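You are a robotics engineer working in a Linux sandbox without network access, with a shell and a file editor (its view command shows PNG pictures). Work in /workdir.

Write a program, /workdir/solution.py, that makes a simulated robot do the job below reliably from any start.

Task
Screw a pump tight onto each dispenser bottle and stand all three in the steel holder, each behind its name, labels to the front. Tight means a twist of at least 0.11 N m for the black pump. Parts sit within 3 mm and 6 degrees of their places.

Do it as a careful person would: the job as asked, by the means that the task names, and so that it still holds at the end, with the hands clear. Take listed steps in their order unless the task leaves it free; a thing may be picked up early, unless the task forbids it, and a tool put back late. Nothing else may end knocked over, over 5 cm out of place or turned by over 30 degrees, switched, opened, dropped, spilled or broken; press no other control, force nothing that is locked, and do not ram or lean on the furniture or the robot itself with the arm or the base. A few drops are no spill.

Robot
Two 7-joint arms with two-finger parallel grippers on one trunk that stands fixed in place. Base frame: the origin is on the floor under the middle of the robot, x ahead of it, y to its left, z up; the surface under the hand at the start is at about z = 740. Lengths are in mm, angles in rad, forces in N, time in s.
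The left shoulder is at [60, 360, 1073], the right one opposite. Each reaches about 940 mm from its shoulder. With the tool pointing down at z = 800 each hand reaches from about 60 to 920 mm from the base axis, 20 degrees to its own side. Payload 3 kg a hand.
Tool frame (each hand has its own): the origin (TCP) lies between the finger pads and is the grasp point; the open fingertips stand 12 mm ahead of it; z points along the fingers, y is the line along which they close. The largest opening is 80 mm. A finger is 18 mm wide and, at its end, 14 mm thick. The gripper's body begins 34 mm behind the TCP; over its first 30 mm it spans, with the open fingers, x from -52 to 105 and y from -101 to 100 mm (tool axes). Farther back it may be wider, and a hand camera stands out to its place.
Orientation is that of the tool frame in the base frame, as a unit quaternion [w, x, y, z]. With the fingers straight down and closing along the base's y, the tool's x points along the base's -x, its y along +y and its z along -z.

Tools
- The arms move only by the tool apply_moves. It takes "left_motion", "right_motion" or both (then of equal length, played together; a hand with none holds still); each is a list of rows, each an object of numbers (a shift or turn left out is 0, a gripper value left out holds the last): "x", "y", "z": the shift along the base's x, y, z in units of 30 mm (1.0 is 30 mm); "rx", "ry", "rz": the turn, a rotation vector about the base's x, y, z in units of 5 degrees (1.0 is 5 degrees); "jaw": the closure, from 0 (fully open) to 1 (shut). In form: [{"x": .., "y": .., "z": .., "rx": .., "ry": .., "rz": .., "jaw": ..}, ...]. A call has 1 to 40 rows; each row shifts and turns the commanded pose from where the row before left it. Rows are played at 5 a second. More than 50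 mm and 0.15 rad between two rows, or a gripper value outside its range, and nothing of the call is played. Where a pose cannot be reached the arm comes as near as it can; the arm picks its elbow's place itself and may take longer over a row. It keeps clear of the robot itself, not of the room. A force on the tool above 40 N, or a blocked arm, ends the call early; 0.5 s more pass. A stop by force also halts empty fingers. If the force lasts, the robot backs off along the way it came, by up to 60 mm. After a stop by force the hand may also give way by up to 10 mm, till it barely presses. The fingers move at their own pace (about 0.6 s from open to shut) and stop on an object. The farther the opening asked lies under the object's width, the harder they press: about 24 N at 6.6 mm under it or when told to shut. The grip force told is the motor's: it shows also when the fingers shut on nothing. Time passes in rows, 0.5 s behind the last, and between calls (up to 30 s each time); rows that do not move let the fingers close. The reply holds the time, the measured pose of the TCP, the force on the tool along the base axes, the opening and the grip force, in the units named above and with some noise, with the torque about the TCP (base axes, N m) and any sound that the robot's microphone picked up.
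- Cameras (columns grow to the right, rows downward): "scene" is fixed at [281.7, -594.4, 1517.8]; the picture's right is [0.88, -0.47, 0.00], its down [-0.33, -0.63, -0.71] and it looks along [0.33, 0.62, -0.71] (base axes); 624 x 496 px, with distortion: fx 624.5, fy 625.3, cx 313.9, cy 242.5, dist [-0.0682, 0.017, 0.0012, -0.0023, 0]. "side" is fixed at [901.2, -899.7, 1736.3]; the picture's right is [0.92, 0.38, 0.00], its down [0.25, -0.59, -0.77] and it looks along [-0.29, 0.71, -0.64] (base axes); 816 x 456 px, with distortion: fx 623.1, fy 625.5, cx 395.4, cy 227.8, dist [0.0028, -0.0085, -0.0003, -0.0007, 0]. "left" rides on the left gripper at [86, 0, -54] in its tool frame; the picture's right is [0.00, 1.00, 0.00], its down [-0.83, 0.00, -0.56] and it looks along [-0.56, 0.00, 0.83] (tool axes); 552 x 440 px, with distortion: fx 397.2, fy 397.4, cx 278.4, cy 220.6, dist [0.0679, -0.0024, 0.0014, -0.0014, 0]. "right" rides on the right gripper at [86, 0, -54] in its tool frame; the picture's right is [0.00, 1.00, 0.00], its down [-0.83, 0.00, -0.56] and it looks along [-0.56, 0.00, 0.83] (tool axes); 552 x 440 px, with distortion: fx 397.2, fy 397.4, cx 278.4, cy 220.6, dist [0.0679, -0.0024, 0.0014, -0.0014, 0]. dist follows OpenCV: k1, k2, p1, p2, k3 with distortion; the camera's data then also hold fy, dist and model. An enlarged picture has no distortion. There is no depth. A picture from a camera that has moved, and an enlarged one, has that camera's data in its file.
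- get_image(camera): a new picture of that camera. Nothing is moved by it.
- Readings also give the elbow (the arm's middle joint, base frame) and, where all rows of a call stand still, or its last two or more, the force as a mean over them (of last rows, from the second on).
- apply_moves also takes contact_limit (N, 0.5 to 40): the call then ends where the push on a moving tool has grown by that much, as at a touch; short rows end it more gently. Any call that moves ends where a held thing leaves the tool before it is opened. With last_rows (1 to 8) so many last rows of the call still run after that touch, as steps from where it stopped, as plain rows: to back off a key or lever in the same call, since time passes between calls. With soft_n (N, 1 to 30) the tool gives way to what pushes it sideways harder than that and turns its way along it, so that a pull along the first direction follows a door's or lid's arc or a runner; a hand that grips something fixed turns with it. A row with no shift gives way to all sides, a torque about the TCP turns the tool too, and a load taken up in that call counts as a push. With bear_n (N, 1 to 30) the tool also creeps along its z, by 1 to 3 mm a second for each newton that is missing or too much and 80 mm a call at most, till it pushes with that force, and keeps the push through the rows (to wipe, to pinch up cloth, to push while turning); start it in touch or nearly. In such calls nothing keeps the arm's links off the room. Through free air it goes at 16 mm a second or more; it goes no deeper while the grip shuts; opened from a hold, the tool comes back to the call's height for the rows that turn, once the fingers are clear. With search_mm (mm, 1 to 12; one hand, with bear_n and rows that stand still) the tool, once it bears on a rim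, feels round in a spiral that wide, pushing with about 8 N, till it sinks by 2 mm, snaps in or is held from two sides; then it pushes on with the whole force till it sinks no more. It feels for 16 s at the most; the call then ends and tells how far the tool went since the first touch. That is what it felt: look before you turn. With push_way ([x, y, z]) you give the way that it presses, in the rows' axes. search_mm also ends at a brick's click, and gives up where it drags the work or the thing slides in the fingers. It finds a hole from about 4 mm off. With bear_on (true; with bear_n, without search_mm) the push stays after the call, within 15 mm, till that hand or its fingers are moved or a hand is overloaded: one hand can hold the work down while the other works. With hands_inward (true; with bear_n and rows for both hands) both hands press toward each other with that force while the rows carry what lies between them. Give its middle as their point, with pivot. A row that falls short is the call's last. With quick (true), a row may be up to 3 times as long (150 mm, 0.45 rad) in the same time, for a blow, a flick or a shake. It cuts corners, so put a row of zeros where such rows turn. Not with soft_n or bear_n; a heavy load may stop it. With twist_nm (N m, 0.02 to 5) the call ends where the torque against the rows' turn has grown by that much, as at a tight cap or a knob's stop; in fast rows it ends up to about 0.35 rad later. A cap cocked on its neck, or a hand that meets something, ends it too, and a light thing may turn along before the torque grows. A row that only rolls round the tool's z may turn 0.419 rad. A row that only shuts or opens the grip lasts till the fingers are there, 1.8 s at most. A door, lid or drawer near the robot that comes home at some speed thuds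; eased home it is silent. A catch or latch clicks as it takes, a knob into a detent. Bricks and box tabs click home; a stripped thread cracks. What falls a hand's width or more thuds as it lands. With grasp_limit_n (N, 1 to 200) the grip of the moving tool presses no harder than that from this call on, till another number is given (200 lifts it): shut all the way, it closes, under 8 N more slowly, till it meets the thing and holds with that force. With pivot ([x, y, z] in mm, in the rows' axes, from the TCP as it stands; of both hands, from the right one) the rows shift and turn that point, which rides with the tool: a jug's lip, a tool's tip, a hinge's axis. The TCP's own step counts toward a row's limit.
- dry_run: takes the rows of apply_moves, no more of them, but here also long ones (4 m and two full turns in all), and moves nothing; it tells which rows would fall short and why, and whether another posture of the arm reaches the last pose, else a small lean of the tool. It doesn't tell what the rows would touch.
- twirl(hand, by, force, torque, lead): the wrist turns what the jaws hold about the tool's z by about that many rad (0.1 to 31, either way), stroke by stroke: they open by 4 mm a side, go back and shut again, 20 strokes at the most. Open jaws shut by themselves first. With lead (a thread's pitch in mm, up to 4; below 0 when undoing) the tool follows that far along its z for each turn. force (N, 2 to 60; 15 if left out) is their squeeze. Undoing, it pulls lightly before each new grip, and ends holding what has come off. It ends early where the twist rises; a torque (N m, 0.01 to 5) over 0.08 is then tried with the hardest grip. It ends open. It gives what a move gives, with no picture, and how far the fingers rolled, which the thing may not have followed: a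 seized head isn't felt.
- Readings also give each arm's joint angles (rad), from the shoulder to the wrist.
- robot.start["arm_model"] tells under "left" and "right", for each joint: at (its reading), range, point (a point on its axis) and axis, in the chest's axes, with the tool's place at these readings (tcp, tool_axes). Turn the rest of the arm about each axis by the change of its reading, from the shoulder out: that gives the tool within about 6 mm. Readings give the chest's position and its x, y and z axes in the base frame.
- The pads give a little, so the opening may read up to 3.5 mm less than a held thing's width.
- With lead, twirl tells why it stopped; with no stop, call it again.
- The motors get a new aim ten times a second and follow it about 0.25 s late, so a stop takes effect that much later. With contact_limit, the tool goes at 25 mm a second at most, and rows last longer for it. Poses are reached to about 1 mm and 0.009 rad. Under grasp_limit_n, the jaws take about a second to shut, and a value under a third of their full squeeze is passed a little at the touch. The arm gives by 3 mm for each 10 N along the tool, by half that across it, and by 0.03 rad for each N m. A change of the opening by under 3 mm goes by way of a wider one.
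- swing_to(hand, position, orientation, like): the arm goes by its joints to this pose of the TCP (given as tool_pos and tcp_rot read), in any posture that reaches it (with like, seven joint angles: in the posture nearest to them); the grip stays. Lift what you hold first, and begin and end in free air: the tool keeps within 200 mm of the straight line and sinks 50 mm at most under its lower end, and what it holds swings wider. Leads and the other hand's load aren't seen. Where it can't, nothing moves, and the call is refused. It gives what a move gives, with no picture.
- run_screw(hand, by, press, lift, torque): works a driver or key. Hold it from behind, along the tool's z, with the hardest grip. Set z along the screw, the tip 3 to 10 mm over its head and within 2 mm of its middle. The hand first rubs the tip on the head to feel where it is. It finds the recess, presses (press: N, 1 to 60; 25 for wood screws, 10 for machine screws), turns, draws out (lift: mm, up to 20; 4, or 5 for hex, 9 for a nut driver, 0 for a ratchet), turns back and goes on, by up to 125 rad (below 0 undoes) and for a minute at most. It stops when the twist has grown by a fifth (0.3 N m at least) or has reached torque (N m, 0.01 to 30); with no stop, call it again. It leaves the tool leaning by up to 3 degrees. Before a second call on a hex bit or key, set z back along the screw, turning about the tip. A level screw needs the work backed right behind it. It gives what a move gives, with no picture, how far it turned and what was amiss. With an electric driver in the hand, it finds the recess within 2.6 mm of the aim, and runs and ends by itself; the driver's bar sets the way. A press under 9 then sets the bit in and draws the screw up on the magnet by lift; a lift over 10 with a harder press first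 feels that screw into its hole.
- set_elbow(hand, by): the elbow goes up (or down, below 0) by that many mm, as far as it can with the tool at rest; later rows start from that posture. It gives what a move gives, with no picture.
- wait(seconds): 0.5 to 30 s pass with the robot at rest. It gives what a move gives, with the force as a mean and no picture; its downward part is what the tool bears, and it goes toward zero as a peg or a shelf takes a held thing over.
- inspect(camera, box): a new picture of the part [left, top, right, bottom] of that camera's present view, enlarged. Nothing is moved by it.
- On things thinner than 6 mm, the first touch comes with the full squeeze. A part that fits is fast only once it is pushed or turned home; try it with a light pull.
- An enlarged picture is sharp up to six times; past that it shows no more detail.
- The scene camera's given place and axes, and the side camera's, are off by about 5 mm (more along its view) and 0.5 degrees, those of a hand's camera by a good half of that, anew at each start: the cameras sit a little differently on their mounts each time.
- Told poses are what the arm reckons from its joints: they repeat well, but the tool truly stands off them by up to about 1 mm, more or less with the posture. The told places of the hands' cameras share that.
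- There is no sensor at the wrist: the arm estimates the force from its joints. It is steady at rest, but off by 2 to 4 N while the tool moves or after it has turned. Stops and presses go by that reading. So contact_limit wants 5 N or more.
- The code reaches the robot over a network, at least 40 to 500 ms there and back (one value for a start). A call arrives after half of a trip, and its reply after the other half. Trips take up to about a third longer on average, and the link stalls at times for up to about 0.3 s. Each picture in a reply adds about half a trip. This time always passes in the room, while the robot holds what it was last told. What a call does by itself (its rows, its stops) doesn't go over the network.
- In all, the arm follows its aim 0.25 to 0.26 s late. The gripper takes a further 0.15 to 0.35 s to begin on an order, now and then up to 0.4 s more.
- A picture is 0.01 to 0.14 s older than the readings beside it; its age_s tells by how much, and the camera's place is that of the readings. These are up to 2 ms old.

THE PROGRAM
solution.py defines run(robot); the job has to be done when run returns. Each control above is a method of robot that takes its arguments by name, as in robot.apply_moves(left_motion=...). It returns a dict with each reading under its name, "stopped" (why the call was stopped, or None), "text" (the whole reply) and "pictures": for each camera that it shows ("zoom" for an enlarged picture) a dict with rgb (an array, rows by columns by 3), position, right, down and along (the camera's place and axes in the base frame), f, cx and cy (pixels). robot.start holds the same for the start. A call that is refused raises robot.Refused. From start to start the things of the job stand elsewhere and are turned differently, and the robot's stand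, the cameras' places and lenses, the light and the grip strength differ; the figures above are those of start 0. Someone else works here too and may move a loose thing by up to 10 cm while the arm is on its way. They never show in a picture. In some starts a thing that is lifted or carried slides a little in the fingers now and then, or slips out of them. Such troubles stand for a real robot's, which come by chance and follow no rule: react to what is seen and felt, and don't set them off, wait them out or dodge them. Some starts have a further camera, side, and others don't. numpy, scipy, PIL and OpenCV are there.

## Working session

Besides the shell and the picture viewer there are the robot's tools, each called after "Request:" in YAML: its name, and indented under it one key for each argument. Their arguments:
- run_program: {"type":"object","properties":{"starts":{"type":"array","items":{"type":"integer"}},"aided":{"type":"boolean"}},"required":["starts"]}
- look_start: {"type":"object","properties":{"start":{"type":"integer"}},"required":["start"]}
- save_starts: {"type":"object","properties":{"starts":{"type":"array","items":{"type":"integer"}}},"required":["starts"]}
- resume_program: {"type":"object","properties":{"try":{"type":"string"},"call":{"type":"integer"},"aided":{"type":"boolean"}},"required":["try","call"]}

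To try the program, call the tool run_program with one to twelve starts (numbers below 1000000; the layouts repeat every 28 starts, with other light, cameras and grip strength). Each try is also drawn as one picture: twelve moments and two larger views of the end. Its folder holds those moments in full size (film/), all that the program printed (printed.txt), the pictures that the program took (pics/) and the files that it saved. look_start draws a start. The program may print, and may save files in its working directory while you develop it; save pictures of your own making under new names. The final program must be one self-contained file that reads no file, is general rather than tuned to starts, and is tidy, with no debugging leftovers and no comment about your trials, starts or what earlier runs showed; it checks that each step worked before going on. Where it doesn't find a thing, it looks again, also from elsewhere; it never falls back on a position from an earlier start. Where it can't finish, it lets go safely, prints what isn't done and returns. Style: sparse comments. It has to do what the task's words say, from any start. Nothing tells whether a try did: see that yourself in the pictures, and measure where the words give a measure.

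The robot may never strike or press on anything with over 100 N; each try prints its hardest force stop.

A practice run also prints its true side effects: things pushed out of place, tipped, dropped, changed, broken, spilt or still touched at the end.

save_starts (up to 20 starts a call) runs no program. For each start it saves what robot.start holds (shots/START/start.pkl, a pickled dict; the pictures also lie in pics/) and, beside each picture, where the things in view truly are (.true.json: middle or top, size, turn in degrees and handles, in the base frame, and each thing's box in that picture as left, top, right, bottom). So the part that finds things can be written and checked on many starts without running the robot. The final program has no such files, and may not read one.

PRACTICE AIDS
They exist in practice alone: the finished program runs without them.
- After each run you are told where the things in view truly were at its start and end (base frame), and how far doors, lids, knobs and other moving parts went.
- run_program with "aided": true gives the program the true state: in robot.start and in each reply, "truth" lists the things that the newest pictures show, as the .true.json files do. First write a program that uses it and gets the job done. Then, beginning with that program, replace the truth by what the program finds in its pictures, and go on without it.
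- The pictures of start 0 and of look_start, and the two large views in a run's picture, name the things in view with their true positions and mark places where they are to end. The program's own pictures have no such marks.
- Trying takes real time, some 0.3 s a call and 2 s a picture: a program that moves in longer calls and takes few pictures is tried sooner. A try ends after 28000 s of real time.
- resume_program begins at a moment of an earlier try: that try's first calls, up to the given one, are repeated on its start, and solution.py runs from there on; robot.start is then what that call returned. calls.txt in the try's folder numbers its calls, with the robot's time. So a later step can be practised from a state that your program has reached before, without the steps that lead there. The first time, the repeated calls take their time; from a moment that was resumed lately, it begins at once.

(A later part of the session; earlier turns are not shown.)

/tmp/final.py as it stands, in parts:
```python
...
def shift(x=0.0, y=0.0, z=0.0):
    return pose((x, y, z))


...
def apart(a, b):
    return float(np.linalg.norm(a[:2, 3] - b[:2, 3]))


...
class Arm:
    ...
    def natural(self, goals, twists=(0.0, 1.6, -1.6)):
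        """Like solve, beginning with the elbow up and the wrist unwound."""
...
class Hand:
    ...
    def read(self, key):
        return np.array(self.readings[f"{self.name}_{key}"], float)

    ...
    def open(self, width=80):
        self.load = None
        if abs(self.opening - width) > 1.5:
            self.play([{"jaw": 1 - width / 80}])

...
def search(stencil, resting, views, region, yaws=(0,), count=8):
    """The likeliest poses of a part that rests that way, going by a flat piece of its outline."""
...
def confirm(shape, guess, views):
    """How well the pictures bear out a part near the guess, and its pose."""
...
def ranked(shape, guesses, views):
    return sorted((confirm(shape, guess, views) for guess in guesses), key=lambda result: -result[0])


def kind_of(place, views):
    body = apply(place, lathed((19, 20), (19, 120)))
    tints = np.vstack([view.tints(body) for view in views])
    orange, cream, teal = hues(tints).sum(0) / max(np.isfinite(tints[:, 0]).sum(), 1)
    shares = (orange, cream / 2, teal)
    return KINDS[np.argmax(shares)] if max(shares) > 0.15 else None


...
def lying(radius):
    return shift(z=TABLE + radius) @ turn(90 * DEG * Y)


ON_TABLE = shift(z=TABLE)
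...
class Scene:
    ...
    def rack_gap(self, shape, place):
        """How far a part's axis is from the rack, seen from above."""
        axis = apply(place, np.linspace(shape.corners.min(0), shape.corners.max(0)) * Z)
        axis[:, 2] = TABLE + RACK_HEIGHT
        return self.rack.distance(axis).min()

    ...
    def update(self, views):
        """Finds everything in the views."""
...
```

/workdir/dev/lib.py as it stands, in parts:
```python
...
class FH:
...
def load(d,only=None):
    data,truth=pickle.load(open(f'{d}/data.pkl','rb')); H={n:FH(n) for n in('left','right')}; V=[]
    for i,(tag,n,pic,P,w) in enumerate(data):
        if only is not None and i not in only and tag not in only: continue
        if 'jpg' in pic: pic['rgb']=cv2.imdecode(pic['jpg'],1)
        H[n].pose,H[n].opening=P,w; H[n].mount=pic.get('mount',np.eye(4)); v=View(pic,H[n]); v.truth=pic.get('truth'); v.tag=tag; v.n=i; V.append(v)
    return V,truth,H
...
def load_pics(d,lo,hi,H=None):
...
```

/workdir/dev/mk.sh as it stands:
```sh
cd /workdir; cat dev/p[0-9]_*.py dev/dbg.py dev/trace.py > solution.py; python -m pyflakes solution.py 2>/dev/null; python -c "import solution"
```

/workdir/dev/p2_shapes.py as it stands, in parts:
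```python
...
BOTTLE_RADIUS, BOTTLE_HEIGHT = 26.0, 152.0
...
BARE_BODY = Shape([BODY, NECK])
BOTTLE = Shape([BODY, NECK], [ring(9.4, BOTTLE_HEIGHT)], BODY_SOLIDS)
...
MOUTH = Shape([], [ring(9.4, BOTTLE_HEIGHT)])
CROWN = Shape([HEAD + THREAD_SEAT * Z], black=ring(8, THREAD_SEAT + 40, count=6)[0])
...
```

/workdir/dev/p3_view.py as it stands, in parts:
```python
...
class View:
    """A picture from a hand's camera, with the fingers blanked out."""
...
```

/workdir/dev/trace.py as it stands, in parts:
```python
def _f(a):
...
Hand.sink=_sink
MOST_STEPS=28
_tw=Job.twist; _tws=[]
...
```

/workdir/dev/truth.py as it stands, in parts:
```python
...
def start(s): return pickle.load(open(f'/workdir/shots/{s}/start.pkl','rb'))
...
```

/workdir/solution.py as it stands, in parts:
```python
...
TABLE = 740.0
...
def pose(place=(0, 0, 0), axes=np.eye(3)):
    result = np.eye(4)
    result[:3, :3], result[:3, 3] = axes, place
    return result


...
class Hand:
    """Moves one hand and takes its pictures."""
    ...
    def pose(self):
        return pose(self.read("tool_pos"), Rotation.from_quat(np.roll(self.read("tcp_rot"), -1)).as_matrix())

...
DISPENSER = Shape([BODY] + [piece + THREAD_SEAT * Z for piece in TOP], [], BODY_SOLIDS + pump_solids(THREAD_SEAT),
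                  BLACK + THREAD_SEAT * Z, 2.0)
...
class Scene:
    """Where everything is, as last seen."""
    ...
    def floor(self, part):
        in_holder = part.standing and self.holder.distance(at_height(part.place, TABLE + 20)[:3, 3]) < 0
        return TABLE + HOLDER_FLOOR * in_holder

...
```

View /workdir/runs/031_start19615/film.png

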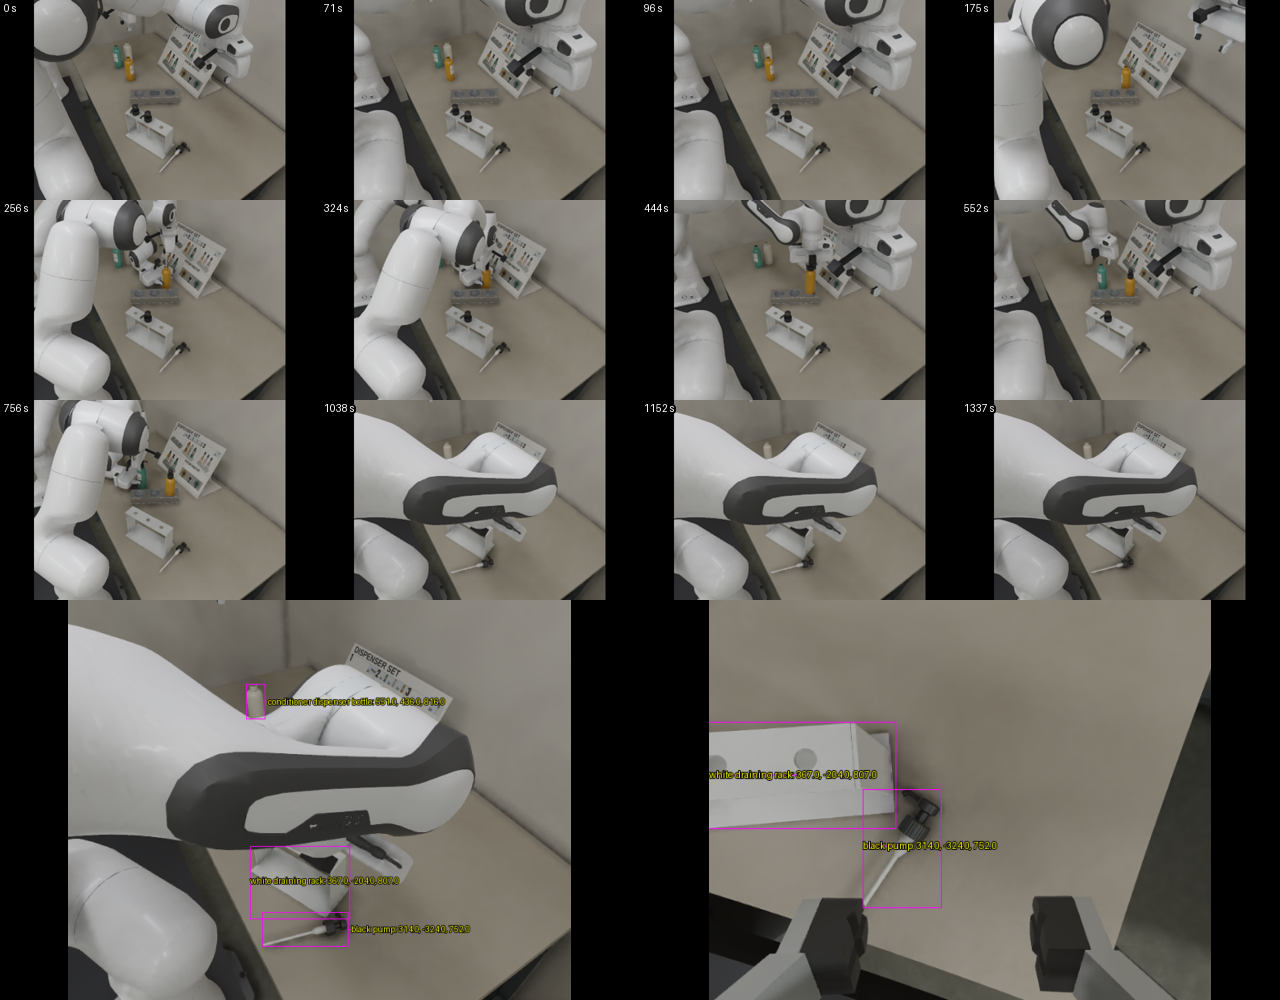

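View /workdir/runs/031_start33612/film.png

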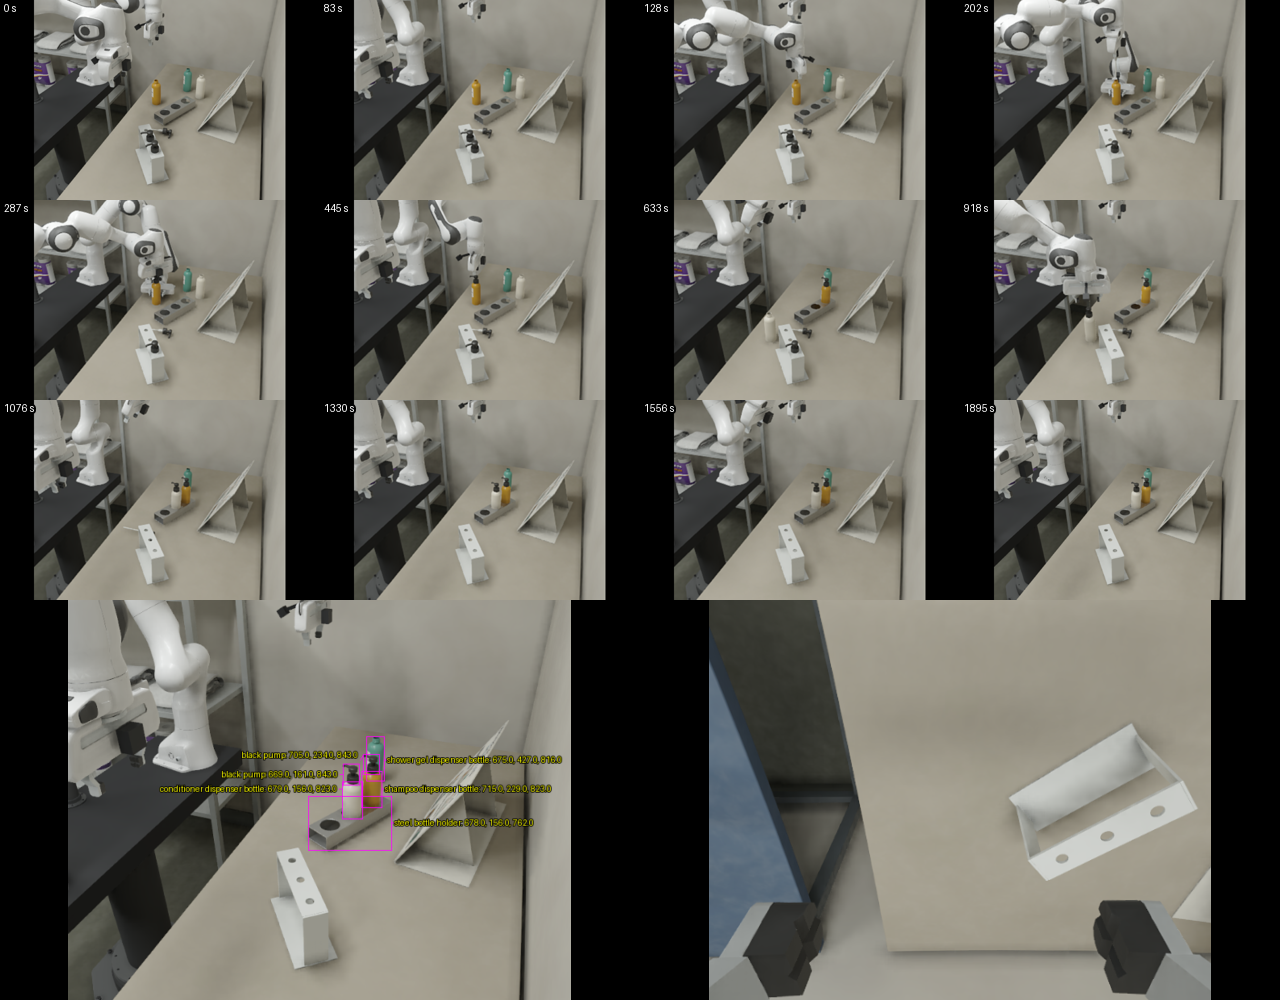

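```bash
cd /workdir; grep -n -m1 -B32 -A6 'set_elbow' runs/031_start19615/calls.txt | cut -d- -f2 | tr '\n' ';'; echo; grep -c set_elbow runs/031_start19615/calls.txt; ls runs/031_start19615/pics | grep png | tail -14 | tr '\n' ' '; echo; awk '$2>985 && $2<1140' runs/031_start33612/calls.txt | tr '\n' ';'
```

```text
500 909.8 s apply_moves;501 910.0 s get_image;502 911.5 s swing_to;503 911.7 s get_image;504 914.2 s swing_to;505 914.4 s get_image;506 916.5 s swing_to;507 916.7 s get_image;508 920.0 s swing_to;509 922.7 s swing_to;510 922.9 s get_image;511 924.4 s swing_to;512 924.6 s get_image;513 926.4 s swing_to;514 926.6 s get_image;515 928.1 s swing_to;516 928.3 s get_image;517 930.8 s swing_to;518 935.8 s apply_moves;519 939.7 s swing_to;520 941.2 s apply_moves;521 941.4 s inspect;522 942.8 s apply_moves;523 945.7 s apply_moves;524 946.6 s apply_moves;525 947.5 s apply_moves;526 948.3 s apply_moves;527 949.2 s apply_moves;528 950.5 s apply_moves;529 952.8 s apply_moves;530 954.2 s apply_moves;531 957.3 s apply_moves;532:532 958.8 s set_elbow;533 960.2 s set_elbow;534 961.5 s apply_moves;535 962.4 s apply_moves;536 963.8 s set_elbow;537 965.1 s set_elbow;538 966.0 s apply_moves;
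216
531_zoom.png 536_zoom.png 538_zoom.png 540_zoom.png 542_zoom.png 546_left.png 548_left.png 550_left.png 552_left.png 555_right.png 557_right.png 559_right.png 561_right.png 567_zoom.png 
459 986.1 s swing_to;460 986.6 s inspect;461 990.0 s apply_moves;462 990.5 s inspect;463 993.9 s apply_moves;464 994.4 s inspect;465 997.9 s apply_moves;466 998.4 s inspect;467 1003.8 s swing_to;468 1006.0 s swing_to;469 1007.7 s apply_moves;470 1008.2 s get_image;471 1010.1 s swing_to;472 1010.6 s get_image;473 1013.6 s swing_to;474 1014.2 s get_image;475 1016.7 s swing_to;476 1017.2 s get_image;477 1020.1 s swing_to;478 1022.4 s swing_to;479 1022.8 s get_image;480 1024.9 s swing_to;481 1025.5 s get_image;482 1028.5 s swing_to;483 1029.2 s get_image;484 1031.1 s swing_to;485 1031.6 s get_image;486 1035.3 s swing_to;487 1040.4 s apply_moves;488 1043.6 s swing_to;489 1045.3 s apply_moves;490 1045.8 s inspect;491 1047.4 s apply_moves;492 1050.6 s apply_moves;493 1052.7 s apply_moves;494 1054.5 s apply_moves;495 1057.1 s apply_moves;496 1058.5 s apply_moves;497 1059.9 s apply_moves;498 1062.8 s swing_to;499 1064.1 s apply_moves;500 1067.2 s swing_to;501 1067.6 s get_image;502 1069.6 s swing_to;503 1070.1 s get_image;504 1073.0 s swing_to;505 1073.5 s get_image;506 1076.1 s swing_to;507 1076.8 s get_image;508 1079.7 s swing_to;509 1082.1 s swing_to;510 1084.3 s apply_moves;511 1084.8 s get_image;512 1087.5 s swing_to;513 1087.9 s get_image;514 1090.1 s swing_to;515 1090.6 s get_image;516 1093.2 s swing_to;517 1093.6 s get_image;518 1096.6 s swing_to;519 1114.5 s apply_moves;520 1117.7 s swing_to;521 1119.5 s apply_moves;522 1120.0 s inspect;523 1122.4 s apply_moves;524 1125.8 s apply_moves;525 1127.0 s apply_moves;526 1128.9 s apply_moves;527 1130.1 s apply_moves;528 1131.2 s apply_moves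;529 1132.9 s apply_moves;530 1135.5 s apply_moves;531 1137.6 s apply_moves;532 1138.8 s swing_to;
```

```bash
cd /workdir; mkdir -p dev/old/r031; cp dev/p[0-9]_*.py dev/old/r031/; sed -i 's/^MOST_STEPS=28/MOST_STEPS=2/' dev/trace.py; bash dev/mk.sh; sed -i 's/^MOST_STEPS=2$/MOST_STEPS=28/' dev/trace.py; cat dev/lg.sh dev/sum.sh dev/plan_test.py
```

```text
#!/bin/bash
# compact log
grep -v -e "^Trying again" -e "^update" -e "set_down" -e "force on the tool changed" -e "^let_go" -e "^true_up" -e "^read_holder" "$@" | sed -e 's/; the commanded pose.*//' -e 's/,740.0//g' | cut -c1-170
cd /workdir; for d in runs/$1_*; do echo "== ${d#*start} $(grep -a 'stroke=>' $d/log.txt | awk '$4>718 || $3>0.16 {printf "%s@%s ",$3,$4}') $(grep -a -o 'heard: [a-z, ]*' $d/log.txt | tr '\n' ';')"; grep -a -e '^!!' -e 'Traceback' -e 'Not done' $d/log.txt | sed -e 's/did not get through: stopped//' -e 's/; the commanded.*//' -e 's/ sup [0-9.]*//' | cut -c1-135; grep -a "^Trying" $d/log.txt | grep -a -v -e "^Trying again: the" -e "^Trying again: no pump" -e "^Trying again: a label" | cut -c1-135; done
from fake import *
import lib
lib.MOST_STEPS=18
Hand.look=lambda s,p=None:None
Scene.update=lambda s,v:None
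Handler.sight=lambda s,*a,**k:None
class NV:
    def blank(s,*a): pass
    def __bool__(s): return False
Hand.look=lambda s,p=None:NV()
def lr(s,hand,part):
    for i,goal in enumerate(s.circuit(hand,part)): hand.move(goal) if i else s.travel(hand,goal)
    hand.doubt=.2
    if part.place[2,3]==747: LOG.append('v')
Handler.look_round=lr
lib.read_label=lambda b,v:0.
_take=Handler.take
def take(s,h,p,g,*a): s.robot.width=g.width; _take(s,h,p,g,*a)
Handler.take=take
_st=Job.stroke
def st(s,b,p):
    s.right.load=None
    r=min(s.room_to_turn(s.right.joints),THREAD_TURN-b.turned); s.right.move(*[s.right.aim@turn(r*k/3*Z) for k in (1,2,3)]); b.turned+=r
    p.place=at_height(s.right.pose@s.right.grip,877.3); s.right.open(46); return .4*(b.turned>THREAD_TURN-.01)
Job.stroke=st
LOG=[]
def wr(name,f2):
    f=getattr(Job,name)
    def g(s,*a,**k): r=f(s,*a,**k); LOG.append(f2(s,r,*a)); return r
    setattr(Job,name,g)
def lean(g): return f'{np.arccos(-g.tool[2,2])/DEG:.0f}'.replace('0','',int(g.tool[2,2]<-.999))
wr('plan',lambda s,r,p,*a:(f'{p.name[:3]}{r[0].name[0].upper()}{lean(r[1])}' if r else p.name[:3]+'-'))
wr('steady',lambda s,r,b,g:f'hold({b.place[0,3]:.0f},{b.place[1,3]:.0f},{bearing(g.tool[:,2])/DEG:.0f})')
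wr('low_way',lambda s,r,h,g:'NOWAY' if r is None else f'^{max((p@h.grip)[2,3] for p in r)-740:.0f}')
_hu=Job.hang_up
def hu(s,p):
    _hu(s,p)
    if p.standing: p.place=at_height(p.place,875)
Job.hang_up=hu
wr('lay_handy',lambda s,r,p:'LAID')
_tr=Handler.travel; SEEN=set(); V=os.environ.get('V')
def tr(s,h,g):
    try: return _tr(s,h,g)
    except Trouble as e:
        key=str(g[:3,3].round())
        if V and key not in SEEN:
            SEEN.add(key); print('   ',e,h.aim[:3,3],g[:3,3],'\n     from',why(s,h,q=h.joints),'\n     to',why(s,h,g),'\n     hi',why(s,h,at_height(g,1150)),'\n     way',why(s,h,q=np.linspace(h.joints,h.arm.natural(g)[0][0],24)).split('] ',1)[1])
        raise
Handler.travel=tr
_fp=Job.fetch_pump
def fp(s,seat):
    try: return _fp(s,seat)
    except Trouble as e:
        key=str(seat[:3,3].round())
        if V and key not in SEEN and 'no pump' in str(e):
            SEEN.add(key)
            for g in s.turning_grasps(seat)[:2]: print('    seat',why(s,s.right,raised(seat,60)@g.tool),'\n    pump',why(s,s.right,s.scene.pumps[0].place@g.tool,ignore=s.scene.pumps[0]))
            print('    left',s.left.joints,s.left.arm.natural(s.left.pose)[0][0],[round(bearing(g.tool[:,0])/DEG) for g in s.turning_grasps(seat)])
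            if V=='2': raise KeyboardInterrupt
        raise
Job.fetch_pump=fp
def go(n,prep=None,names=None):
    names=names or list(itertools.permutations(KINDS))[n%6]
    job=setup(n%28,names); t=time.time(); LOG.clear()
    lib.read_names=lambda p,v:list(names) if p[:3,0]@job.scene.holder.place[:3,0]>0 else None
    job.scene.names=None
    if prep: prep(job)
    lib.print=lambda *a:LOG.append('!'+str(a[0])[13:])
    job.work(); print(n,'DONE' if not job.to_do() else 'FAIL',f'{time.time()-t:.0f}s',job.robot.n,' '.join(k for k,_ in itertools.groupby(LOG)).replace(' ^299','').replace(' ^69','').replace(' ^50','').replace('hold','').replace(' pumR ',' ')[:330],flush=True)
if __name__=='__main__':
    for n in sys.argv[1:]:
        with contextlib.suppress(KeyboardInterrupt): go(int(n))
```

Request:
resume_program:
  try: "031_start19615"
  call: 517
  aided: true

```text
start 19615: the program ran to its end; ended at 1167 s after 114 calls; force stops 0; side effects: none; picture: runs/032_start19615/film.png
truly, at the start (base frame, mm): steel bottle holder middle [521.0, 20.0, 762.0], turned 152.0 degrees; shampoo dispenser bottle middle [484.0, 258.0, 816.0], turned 52.0 degrees; conditioner dispenser bottle middle [551.0, 436.0, 816.0], turned 178.0 degrees; shower gel dispenser bottle middle [475.0, 428.0, 816.0], turned -85.0 degrees; black pump middle [331.0, -151.0, 834.0], turned -56.0 degrees; black pump middle [356.0, -206.0, 834.0], turned -81.0 degrees; black pump middle [408.0, -348.0, 752.0], turned 109.0 degrees; white draining rack middle [367.0, -204.0, 807.0], turned -66.0 degrees; leaflet middle [811.0, 113.0, 873.0], turned -89.0 degrees
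truly, at the end (base frame, mm): steel bottle holder middle [520.0, 17.0, 762.0], turned 151.0 degrees; shampoo dispenser bottle middle [619.0, 76.0, 816.0], turned 138.0 degrees; conditioner dispenser bottle middle [551.0, 436.0, 816.0], turned 178.0 degrees; shower gel dispenser bottle middle [448.0, 58.0, 823.0], turned 148.0 degrees; black pump middle [626.0, 85.0, 836.0], turned 140.0 degrees; black pump middle [454.0, 68.0, 843.0], turned 148.0 degrees; black pump middle [408.0, -348.0, 752.0], turned 109.0 degrees
```

```bash
cd /workdir; cat >> dev/trace.py <<'E'
_up=Scene.update
def _update(s,v):
    first=s.leaflet.place is None; _up(s,v)
    if first: print('edge',_f(s.edge.place))
    if first and SPY.start['time_s']>1:
        for b in s.bottles:
            if b.place is not None and b.shape is DISPENSER and s.floor(b)>TABLE: b.tight=b.checked=True
Scene.update=_update
_sw=Hand.swing
def _swing(s,goal,like):
    a,t=s.pose,SPY.t
    try: _sw(s,goal,like)
    finally:
        if s.load: print(f'    swing #{SPY.n} {SPY.t-t:.1f}s',a[:3,3].round(),goal[:3,3].round(),'at',s.pose[:3,3].round(),'dq',s.joints-like)
Hand.swing=_swing
E
cat > dev/mk.sh <<'E'
cd /workdir; cat dev/p[0-9]_*.py dev/dbg.py dev/trace.py > solution.py; [ -n "$1" ] && echo "MOST_STEPS=$1" >> solution.py; [ -n "$2" ] && cat dev/$2 >> solution.py; python -m pyflakes solution.py 2>/dev/null; python -c "import solution"
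E
bash dev/mk.sh 1; ls runs | awk -F_ '{print $1}' | uniq -c | tr '\n' ' '; ls -d runs/029* runs/030* | tr '\n' ' '
```

```text
      1 002       1 004       1 005       1 006       1 007       1 008       1 009       3 010       1 011       1 012       1 013       1 014       1 015      10 016      12 017       1 018       1 019       1 020       4 021       1 022       5 023       8 024       9 025      12 026       1 027       1 028      12 029      12 030      12 031       1 032 runs/029_start119 runs/029_start120 runs/029_start122 runs/029_start124 runs/029_start125 runs/029_start126 runs/029_start127 runs/029_start128 runs/029_start129 runs/029_start130 runs/029_start132 runs/029_start133 runs/030_start280 runs/030_start281 runs/030_start282 runs/030_start283 runs/030_start284 runs/030_start285 runs/030_start289 runs/030_start291 runs/030_start303 runs/030_start304 runs/030_start305 runs/030_start307 
```

Request:
resume_program:
  try: "031_start19615"
  call: 517
  aided: true

```text
start 19615: the program ran to its end; ended at 1034 s after 47 calls; force stops 0; side effects: none; picture: runs/033_start19615/film.png
truly, at the start (base frame, mm): steel bottle holder middle [521.0, 20.0, 762.0], turned 152.0 degrees; shampoo dispenser bottle middle [484.0, 258.0, 816.0], turned 52.0 degrees; conditioner dispenser bottle middle [551.0, 436.0, 816.0], turned 178.0 degrees; shower gel dispenser bottle middle [475.0, 428.0, 816.0], turned -85.0 degrees; black pump middle [331.0, -151.0, 834.0], turned -56.0 degrees; black pump middle [356.0, -206.0, 834.0], turned -81.0 degrees; black pump middle [408.0, -348.0, 752.0], turned 109.0 degrees; white draining rack middle [367.0, -204.0, 807.0], turned -66.0 degrees; leaflet middle [811.0, 113.0, 873.0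], turned -89.0 degrees
truly, at the end (base frame, mm): steel bottle holder middle [521.0, 20.0, 762.0], turned 152.0 degrees; shampoo dispenser bottle middle [593.0, -17.0, 823.0], turned 152.0 degrees; conditioner dispenser bottle middle [551.0, 436.0, 816.0], turned 178.0 degrees; shower gel dispenser bottle middle [449.0, 58.0, 823.0], turned 153.0 degrees; black pump middle [598.0, -8.0, 843.0], turned 153.0 degrees; black pump middle [454.0, 68.0, 843.0], turned 153.0 degrees; black pump middle [408.0, -348.0, 752.0], turned 109.0 degrees
```

```bash
cd /workdir; cut -c1-260 runs/033_start19615/log.txt
```

```text
update=> v2-9 holder(522.3,17.5,740.0 151.9) rack(364.2,-214.9,740.0 114.4) leaflet(715.1,111.7,740.0 -89.2) shampoo*(591.2,-24.7,747.0 158.9) conditi(551.9,434.7,740.0 24.8) shower *(448.9,58.0,747.0 152.2) pump(440.2,-333.2,757.8 ax20.4 roll-23) 28s
edge (221.5,47.5,740.0 -90.0)
true_up #20 v10 L
 look_round=> v10 conditi(550.5,436.0,740.0 24.8) 0.86 TRUE[551, 436, 816] 178 t0 mount [ 1.05 -0.17 -0.07] 
true_up #29 v14 R
 look_round=> v14 shower *(448.2,58.5,747.0 152.4) 0.76 TRUE[449, 58, 823] 153 t0 mount [ 3.7   2.66 -0.18] 
read_holder #38 v18
hang_up #41 v19 pump(440.2,-333.2,757.8 ax20.4 roll-23)
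 plan=> None 
 lay_handy #41 v19 pump(440.2,-333.2,757.8 ax20.4 roll-23)
  plan=> [R,G(z-87 yaw0 lean125),(587.2,-211.5,758.6 ax145.0 roll-0)] 
!! #44 v19 sup 0.76 there is no free way for the right hand
Trying again: there is no free way for the right hand.
let_go #44 v19
Not done: the conditioner bottle has no tight pump and is not in the holder.
```

```bash
cd /workdir; grep -a -A14 hang_up runs/029_start127/log.txt | cut -c1-200; cat > dev/x_state.py <<'E'

def exp(robot,rd,L,R):
    print(rd['text'][:900])
    for h in (L,R): print(h.name,repr(h.pose),repr(h.joints),h.arm.low,h.arm.high,h.arm.natural(h.pose))
E
bash dev/mk.sh 1 x_state.py
```

```text
hang_up #497 v123 pump(442.7,-325.7,756.4 ax20.1 roll-22)
 plan=> None 
 lay_handy #497 v123 pump(442.7,-325.7,756.4 ax20.1 roll-22)
  plan=> [R,G(z-87 yaw0 lean125),(587.2,-211.5,758.6 ax145.0 roll-0)] 
  sight=> v123 pump(441.9,-324.9,756.4 ax19.8 roll-21) 0.91  
  check_grip=> #509 v123 grip(69.7,-0.8,53.0 -146.1 t55.0) pump(587.2,-211.2,808.2 ax145.0 roll-21) w4.5  
  feed=> #512 (587.7,-211.1,755.5 ax145.0 roll-21) for (587.2,-211.5,758.6 ax145.0 roll-21) 
update=> v124-131 holder(521.8,19.3,740.0 152.0) rack(366.5,-206.1,740.0 114.1) leaflet(717.9,110.8,740.0 -89.1) shampoo*(595.5,-19.8,747.0 154.3) conditi(551.3,435.2,740.0 27.8) shower *(449.0,58.1,7
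hang_up #535 v132 pump(590.0,-212.4,753.2 ax144.2 roll-24)
 plan=> [R,G(z10 yaw0 lean90),(393.0,-265.5,883.0 -155.9)] 
 sight=> v132 pump(588.9,-212.0,753.2 ax144.8 roll-22) 0.85  
 check_grip=> #552 v133 grip(-9.8,-0.6,1.9 ax0.9 roll158) pump(394.2,-264.4,1027.8 -133.8 t2.9) w30.5  
 feed=> #559 (393.5,-265.4,878.8 -133.8 t0.4) for (393.0,-265.5,883.0 -134.1) 
update=> v134-141 holder(521.7,19.3,740.0 152.0) rack(366.6,-206.2,740.0 114.0) leaflet(717.9,110.8,740.0 -89.1) shampoo*(595.4,-19.7,747.0 154.5) conditi(550.9,435.1,740.0 34.0) shower *(448.8,58.7,7
bring_to_work #582 v142 conditi(550.9,435.1,740.0 34.0)
 plan=> [L,G(z122 yaw0 lean0),(593.3,124.1,740.0 60.0)] 5s
 sight=> v142 conditi(550.9,436.1,740.0 34.0) 0.86  
 check_grip=> #596 v143 grip(-2.0,1.3,123.1 -0.0 t1.6) conditi(592.2,122.6,788.5 59.6 t1.2) w51.8  
      #599 t=1070.6 apply_moves stopped: stopped in row 8 (left hand): the force on the tool changed by as much as was asked; the commanded pose now li []
      #600 t=1071.9 apply_moves stopped: stopped in row 2 (left hand): the force on the tool changed by as much as was asked; the commanded pose now li []
 feed=> #600 (592.4,124.4,738.3 60.1) for (593.3,124.1,740.0 60.0) 
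update=> v144-151 holder(521.7,19.4,740.0 152.0) rack(366.7,-206.3,740.0 114.0) leaflet(717.9,110.8,740.0 -89.1) shampoo*(594.3,-20.2,747.0 152.1) conditi(593.6,124.8,740.0 65.4) shower *(448.8,58.6,7
fit_pump #620 v152 conditi(593.6,124.8,740.0 65.4) G(z59 yaw-66 lean90)
```

Request:
resume_program:
  try: "031_start19615"
  call: 530

```text
start 19615: the program ran to its end; ended at 955 s after 2 calls; force stops 0; side effects: pd pump2 is still touched; picture: runs/034_start19615/film.png
truly, at the start (base frame, mm): steel bottle holder middle [521.0, 20.0, 762.0], turned 152.0 degrees; shampoo dispenser bottle middle [484.0, 258.0, 816.0], turned 52.0 degrees; conditioner dispenser bottle middle [551.0, 436.0, 816.0], turned 178.0 degrees; shower gel dispenser bottle middle [475.0, 428.0, 816.0], turned -85.0 degrees; black pump middle [331.0, -151.0, 834.0], turned -56.0 degrees; black pump middle [356.0, -206.0, 834.0], turned -81.0 degrees; black pump middle [408.0, -348.0, 752.0], turned 109.0 degrees; white draining rack middle [367.0, -204.0, 807.0], turned -66.0 degrees; leaflet middle [811.0, 113.0, 873.0], turned -89.0 degrees
truly, at the end (base frame, mm): steel bottle holder middle [521.0, 20.0, 762.0], turned 152.0 degrees; shampoo dispenser bottle middle [593.0, -17.0, 823.0], turned 152.0 degrees; conditioner dispenser bottle middle [551.0, 436.0, 816.0], turned 178.0 degrees; shower gel dispenser bottle middle [449.0, 58.0, 823.0], turned 153.0 degrees; black pump middle [598.0, -8.0, 843.0], turned 153.0 degrees; black pump middle [454.0, 68.0, 843.0], turned 153.0 degrees; black pump middle [408.0, -389.0, 799.0], turned 116.0 degrees; white draining rack middle [367.0, -204.0, 807.0], turned -66.0 degrees
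```

Request:
resume_program:
  try: "031_start19615"
  call: 531

```text
start 19615: the program ran to its end; ended at 958 s after 2 calls; force stops 0; side effects: pd pump2 is still touched; picture: runs/035_start19615/film.png
truly, at the start (base frame, mm): steel bottle holder middle [521.0, 20.0, 762.0], turned 152.0 degrees; shampoo dispenser bottle middle [484.0, 258.0, 816.0], turned 52.0 degrees; conditioner dispenser bottle middle [551.0, 436.0, 816.0], turned 178.0 degrees; shower gel dispenser bottle middle [475.0, 428.0, 816.0], turned -85.0 degrees; black pump middle [331.0, -151.0, 834.0], turned -56.0 degrees; black pump middle [356.0, -206.0, 834.0], turned -81.0 degrees; black pump middle [408.0, -348.0, 752.0], turned 109.0 degrees; white draining rack middle [367.0, -204.0, 807.0], turned -66.0 degrees; leaflet middle [811.0, 113.0, 873.0], turned -89.0 degrees
truly, at the end (base frame, mm): steel bottle holder middle [521.0, 20.0, 762.0], turned 152.0 degrees; shampoo dispenser bottle middle [593.0, -17.0, 823.0], turned 152.0 degrees; conditioner dispenser bottle middle [551.0, 436.0, 816.0], turned 178.0 degrees; shower gel dispenser bottle middle [449.0, 58.0, 823.0], turned 153.0 degrees; black pump middle [598.0, -8.0, 843.0], turned 153.0 degrees; black pump middle [454.0, 68.0, 843.0], turned 153.0 degrees; black pump middle [409.0, -389.0, 1053.0], turned 109.0 degrees; white draining rack middle [367.0, -204.0, 807.0], turned -66.0 degrees
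```

```bash
cd /workdir; cut -c1-260 runs/034_start19615/log.txt | grep -v left_ | tail -22; cut -c1-360 runs/035_start19615/log.txt | grep -v left_
```

```text
time_s: 954.2
right_tool_pos: [360.7, -395.2, 807.4]
right_tcp_rot: [-0.05, 0.94, 0.163, 0.295]
right_force: [-0.1, 0.2, -1.8]
right_torque: [0.05, 0.03, -0.11]
right_grip_width: 4.8
right_grip_force: 37.2
right_joint angles: [-0.293, 0.037, 0.159, 2.902, 2.484, 0.431, 0.208]
right_elbow: [152.8, -373.9, 1386.0]
right joints allow a turn about the tool's z of: [1.745, -3.84]
chest position: [0.0, 0.1, 1073.0]
chest axes: [[1.0, 0.0, 0.0], [0.0, 1.0, -0.0001], [0.0, 0.0001, 1.0]]
left array([[  -1. ,    0. ,    0. ,  469.9],
       [   0. ,    1. ,    0. ,  429.9],
       [   0. ,    0. ,   -1. , 1180. ],
       [   0. ,    0. ,    0. ,    1. ]]) array([-0.17, -0.46,  0.  ,  2.25,  0.  ,  1.34, -0.17]) [-2.86 -1.73 -2.86  0.1  -2.86 -0.58 -3.65] [2.86 1.73 2.86 3.04 2.86 3.12 2.08] (array([[-0.17, -0.46,  0.  ,  2.25, -0.  ,  1.34, -0.17]]), array([0.71]))
right array([[   0.77,    0.34,    0.54,  360.7 ],
       [   0.28,   -0.94,    0.19, -395.2 ],
       [   0.57,    0.  ,   -0.82,  807.4 ],
       [   0.  ,    0.  ,    0.  ,    1.  ]]) array([-0.29,  0.04,  0.16,  2.9 ,  2.48,  0.43,  0.21]) [-2.86 -1.73 -2.86  0.1  -2.86 -0.58 -3.65] [2.86 1.73 2.86 3.04 2.86 3.12 2.08] (array([[-0.28,  0.04,  0.14,  2.9 ,  2.48,  0.43,  0.21]]), array([0.13]))
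time_s: 957.3
right_tool_pos: [361.8, -394.6, 1058.3]
right_tcp_rot: [-0.05, 0.939, 0.162, 0.301]
right_force: [0.9, 0.3, 0.0]
right_torque: [-0.09, 0.14, -0.07]
right_grip_width: 4.6
right_grip_force: 37.2
right_joint angles: [0.501, -0.745, -0.579, 2.648, 2.855, -0.571, -0.209]
right_elbow: [-62.2, -477.9, 1352.0]
right hand out of reach, approached as far as the arm can: row 8 (row 8: joint 5, 6 at its end (1 is at the shoulder); short by 22.0 mm and 0.0 rad)
right joints allow a turn about the tool's z of: [2.269, -3.491]
chest position: [0.1, 0.1, 1073.0]
chest axes: [[1.0, 0.0, -0.0001], [0.0, 1.0, 0.0
left array([[  -1. ,    0. ,    0. ,  470. ],
       [   0. ,    1. ,    0. ,  430. ],
       [   0. ,    0. ,   -1. , 1179.9],
       [   0. ,    0. ,    0. ,    1. ]]) array([-0.17, -0.46,  0.  ,  2.25,  0.  ,  1.34, -0.17]) [-2.86 -1.73 -2.86  0.1  -2.86 -0.58 -3.65] [2.86 1.73 2.86 3.04 2.86 3.12 2.08] (array([[-0.17, -0.46,  0.  ,  2.25,  0.  ,  1.34, -0.17]]), array([0.71]))
right array([[   0.77,    0.33,    0.55,  361.8 ],
       [   0.27,   -0.94,    0.19, -394.6 ],
       [   0.58,    0.  ,   -0.81, 1058.3 ],
       [   0.  ,    0.  ,    0.  ,    1.  ]]) array([ 0.5 , -0.74, -0.58,  2.65,  2.85, -0.57, -0.21]) [-2.86 -1.73 -2.86  0.1  -2.86 -0.58 -3.65] [2.86 1.73 2.86 3.04 2.86 3.12 2.08] (array([[ 0.2 , -1.36, -0.7 ,  3.04, -0.6 ,  0.73, -3.33]]), array([-1.]))
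```

```bash
cd /workdir/dev; export OMP_NUM_THREADS=1 OPENBLAS_NUM_THREADS=1; cat sv.py; cat > t.py <<'E'
from lib import *
import lib
d='/workdir/runs/031_start14023'
V,H=load_pics(d,1,23); S=Scene(); S.update(V)
print([(p.name,p.place[:3,3]) for p in S.parts])
_r=lib.ranked
def r(shape,g,views):
    o=_r(shape,g,views)
    if shape is BARE_BODY: print([(round(float(s),2),kind_of(p,views),p[:3,3].round().tolist()) for s,p in o if s>.25][:9])
    return o
lib.ranked=r
for lo,hi in ((810,826),(835,850)):
    V,H=load_pics(d,lo,hi,H); t=time.time(); S.update(V); print(time.time()-t,[(p.name,p.place[:3,3]) for p in S.parts])
E
python t.py
```

```text
# replay the surveys of a run against truth
from lib import *
import re,lib
def replay(d,step=1,first=0):
    log=open(f'{d}/log.txt',errors='ignore').read(); R=[(int(a),int(b)) for a,b in re.findall(r'update=> v(\d+)-(\d+)',log)]
    R=R[:1]+R[1+first::step]
    data,_=pickle.load(open(f'{d}/data.pkl','rb')); H={n:FH(n) for n in('left','right')}; S=Scene(); last=''
    for a,b in R:
        V=[];tr={}
        for i in range(a,b+1):
            tag,n,pic,P,w=data[i]; pic=dict(pic,rgb=cv2.imdecode(pic['jpg'],1)); H[n].pose,H[n].opening,H[n].mount=P,w,pic['mount']; V.append(View(pic,H[n]))
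            for t in pic['truth']: tr[t['name'],tuple(t['centre'])]=t
        try: S.update(V)
        except Trouble as e: print(d[-8:],a,e); continue
        o=[]
        for p in S.bottles+S.pumps:
            if p.place is None: continue
            if p.shape is not BOTTLE:
                P=p.place@shift(z=THREAD_SEAT*(p.shape is DISPENSER)); c=apply(P,(0,-11.3,-41))
                t=min(tt(tr.values(),'pump'),key=lambda t:np.linalg.norm(c-t['centre'])); e=np.linalg.norm((c-t['centre'])[:2])
                y=wrap(yaw_of(P)-t['yaw']*DEG)/DEG if p.standing else 0
                if e>4 or abs(y)>4: o.append(f'{p.name[:4]}{"" if p.standing else "_"} e{e:.0f} y{y:.0f}')
        o=' '.join(o)+str(S.missing() or '')
        if o and o!=last: print(d[-8:],a,b,o,flush=True)
        last=o
    print(d[-8:],len(R),'surveys')
if __name__=='__main__':
    for s in sys.argv[2:]: replay(f'/workdir/runs/{sys.argv[1]}_start{s}',2)
[('holder', array([761.49, 114.1 , 740.  ])), ('rack', array([ 701.17, -283.54,  740.  ])), ('leaflet', array([846.95, 165.33, 740.  ])), ('shampoo', array([529.71, 161.1 , 740.  ])), ('conditioner', array([661.48, 376.27, 740.  ])), ('shower gel', array([650.24, 274.47, 740.  ])), ('pump', array([ 700.92, -283.95,  875.  ])), ('pump', array([ 723.72, -345.42,  875.  ])), ('pump', array([641.62, -73.66, 757.51]))]
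[]
[(0.52, 'shower gel', [768.0, 196.0, 740.0]), (0.49, 'shampoo', [782.0, 42.0, 740.0]), (0.49, 'shower gel', [767.0, 196.0, 740.0]), (0.38, 'conditioner', [678.0, -212.0, 740.0]), (0.32, 'shower gel', [784.0, 221.0, 740.0]), (0.29, 'conditioner', [782.0, -2.0, 740.0])]
3.528754234313965 [('holder', array([764.67, 114.77, 740.  ])), ('rack', array([ 701.37, -283.74,  740.  ])), ('leaflet', array([846.95, 165.33, 740.  ])), ('shampoo', array([776.41,  40.7 , 747.  ])), ('conditioner', array([ 674.42, -205.58,  740.  ])), ('shower gel', array([767.52, 195.79, 747.  ])), ('pump', array([ 680.98, -222.94,  875.  ]))]
[(0.52, 'shower gel', [768.0, 196.0, 747.0]), (0.51, 'shampoo', [777.0, 41.0, 747.0]), (0.42, 'conditioner', [676.0, -201.0, 740.0])]
1.1921217441558838 [('holder', array([764.48, 114.56, 740.  ])), ('rack', array([ 701.45, -283.6 ,  740.  ])), ('leaflet', array([846.95, 165.33, 740.  ])), ('shampoo', array([778.37,  29.62, 747.  ])), ('conditioner', array([ 675.35, -200.23,  740.  ])), ('shower gel', array([767.15, 195.9 , 747.  ])), ('pump', array([ 680.81, -222.62,  875.  ]))]
```

```bash
cd /workdir/dev; export OMP_NUM_THREADS=1 OPENBLAS_NUM_THREADS=1; cat > fp.py <<'E'
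# true vs false bottle scores with all searches
from lib import *
import re,lib
def surveys(d):
    log=open(f'{d}/log.txt',errors='ignore').read(); R=[(int(a),int(b)) for a,b in re.findall(r'update=> v(\d+)-(\d+)',log)]
    data,_=pickle.load(open(f'{d}/data.pkl','rb')); H={n:FH(n) for n in('left','right')}
    def get(k):
        V=[]
        for i in range(R[k][0],R[k][1]+1):
            tag,n,pic,P,w=data[i]; pic=dict(pic,rgb=cv2.imdecode(pic['jpg'],1)); H[n].pose,H[n].opening,H[n].mount=P,w,pic['mount']; V.append(View(pic,H[n]))
        return V
    return len(R),get
_fb=Scene.find_bottles
OUT=[]
def fb(s,views,region):
    _fb(s,views,region)
    if not FULL[0]: return
    c=[]
    for tag,g in (('m',search(MOUTH, ON_TABLE, views, region)),('c',search(CROWN, ON_TABLE, views, region)),('l',search(BARE_BODY, lying(BOTTLE_RADIUS), views, region, range(0, 360, 6), 16))):
        c+=[(sc,tag,kind_of(p,views),p) for sc,p in ranked(BARE_BODY,g,views) if sc>.3]
    o=[]
    for b in s.bottles:
        if b.place is None: o.append('none'); continue
        t=confirm(BARE_BODY,b.place,views)[0]
        f=[(sc,tag,p) for sc,tag,k,p in c if k==b.name and (apart(p,b.place)>30 or (tag=='l')==b.standing)]
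        f=max(f,key=lambda x:x[0],default=None)
        o.append(f"{t:.2f}{'h' if s.floor(b)>TABLE else ' '}"+(f"/{f[0]:.2f}{f[1]} r{s.rack_gap(BOTTLE,f[2]):.0f} d{apart(f[2]@shift(z=70),b.place):.0f}" if f else ''))
    OUT.append(' , '.join(o))
FULL=[0]
if __name__=='__main__':
  Scene.find_bottles=fb
  for d in sys.argv[1:]:
    n,get=surveys(d); S=Scene(); FULL[0]=0; S.update(get(0)); FULL[0]=1; OUT.clear()
    k=int(d.split('start')[1])
    pickle.dump((S.edge.place,S.leaflet.place),open(f'edge{k%28}.pkl','wb'))
    for j in (n-3,): S.update(get(j))
    print(k,f'edge {S.edge.place[0,3]:.0f}',' | '.join(OUT),flush=True)
E
mkdir -p edges; cd edges; (PYTHONPATH=.. python ../fp.py ../../runs/029_* > a.txt 2>&1 &); PYTHONPATH=.. timeout 570 python ../fp.py ../../runs/030_* > b.txt 2>&1; cat a.txt b.txt
```

```text
Traceback (most recent call last):
  File "/workdir/dev/edges/../fp.py", line 2, in <module>
    from lib import *
  File "/workdir/dev/lib.py", line 2, in <module>
    for f in sorted(glob.glob('/workdir/dev/p[0-9]_*.py')): exec(compile(open(f).read(),f,'exec'))
                                                            ~~~~^^^^^^^^^^^^^^^^^^^^^^^^^^^^^^^^^^
  File "/workdir/dev/p1_core.py", line 9, in <module>
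    import cv2
ModuleNotFoundError: No module named 'cv2'
Traceback (most recent call last):
  File "/workdir/dev/edges/../fp.py", line 2, in <module>
    from lib import *
  File "/workdir/dev/lib.py", line 2, in <module>
    for f in sorted(glob.glob('/workdir/dev/p[0-9]_*.py')): exec(compile(open(f).read(),f,'exec'))
                                                            ~~~~^^^^^^^^^^^^^^^^^^^^^^^^^^^^^^^^^^
  File "/workdir/dev/p1_core.py", line 9, in <module>
    import cv2
ModuleNotFoundError: No module named 'cv2'
```

```bash
cd /workdir/dev/edges; export OMP_NUM_THREADS=1 OPENBLAS_NUM_THREADS=1; (python ../fp.py ../../runs/029_* > a.txt 2>&1 &); timeout 570 python ../fp.py ../../runs/030_* > b.txt 2>&1; cat a.txt b.txt
```

```text
119 edge 216 0.58h , 0.95 /0.51l r424 d230 , 0.61h
120 edge 320 0.58h , 0.60h/0.49l r353 d316 , 0.56 
122 edge 217 0.78h/0.35l r146 d40 , 0.65h/0.40l r259 d265 , 0.77 /0.37l r350 d912
124 edge 420 0.57h , 0.60h/0.54l r294 d228 , 0.84 /0.33l r105 d29
125 edge 273 0.63h , 0.66h/0.44m r0 d223 , 0.64 
126 edge 364 0.54h , 0.95 /0.64l r410 d517 , 0.41h
127 edge 223 0.64h , 0.95 /0.50l r470 d187 , 0.78h
128 edge 368 0.67h , 0.58h/0.48l r272 d224 , 0.80 
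129 edge 421 0.48h/0.36l r161 d50 , 0.87 /0.46l r408 d524 , 0.44h
130 edge 263 0.63h , 0.63h/0.50l r310 d232 , 0.71 
132 edge 325 0.61h , 0.95 /0.53l r277 d311 , 0.61h
280 edge 367 0.49h/0.36l r256 d34 , 0.63h/0.50l r219 d386 , 0.84 
281 edge 319 0.53h , 0.88 /0.50l r438 d412 , 0.52h
282 edge 323 0.77h , 0.68h/0.48l r273 d277 , 0.85 
283 edge 317 0.65h , 0.83 /0.41l r126 d249 , 0.60h/0.36l r137 d45
284 edge 322 0.64h , 0.94 /0.48l r274 d397 , 0.59h
285 edge 323 0.58h , 0.59h/0.51l r421 d272 , 0.83 
289 edge 220 0.72h , 0.64h/0.41l r157 d48 , 0.73 
291 edge 221 0.66h , 0.93 /0.48l r278 d124 , 0.54h
303 edge 417 0.58h , 0.84 /0.55l r439 d354 , 0.53h
304 edge 323 0.52h/0.31l r197 d54 , 0.93 /0.49l r425 d357 , 0.71h
305 edge 320 0.75h , 0.61h/0.50l r1 d308 , 0.85 
307 edge 225 0.70h , 0.57h/0.47l r0 d219 , 0.71 /0.30l r384 d995
```

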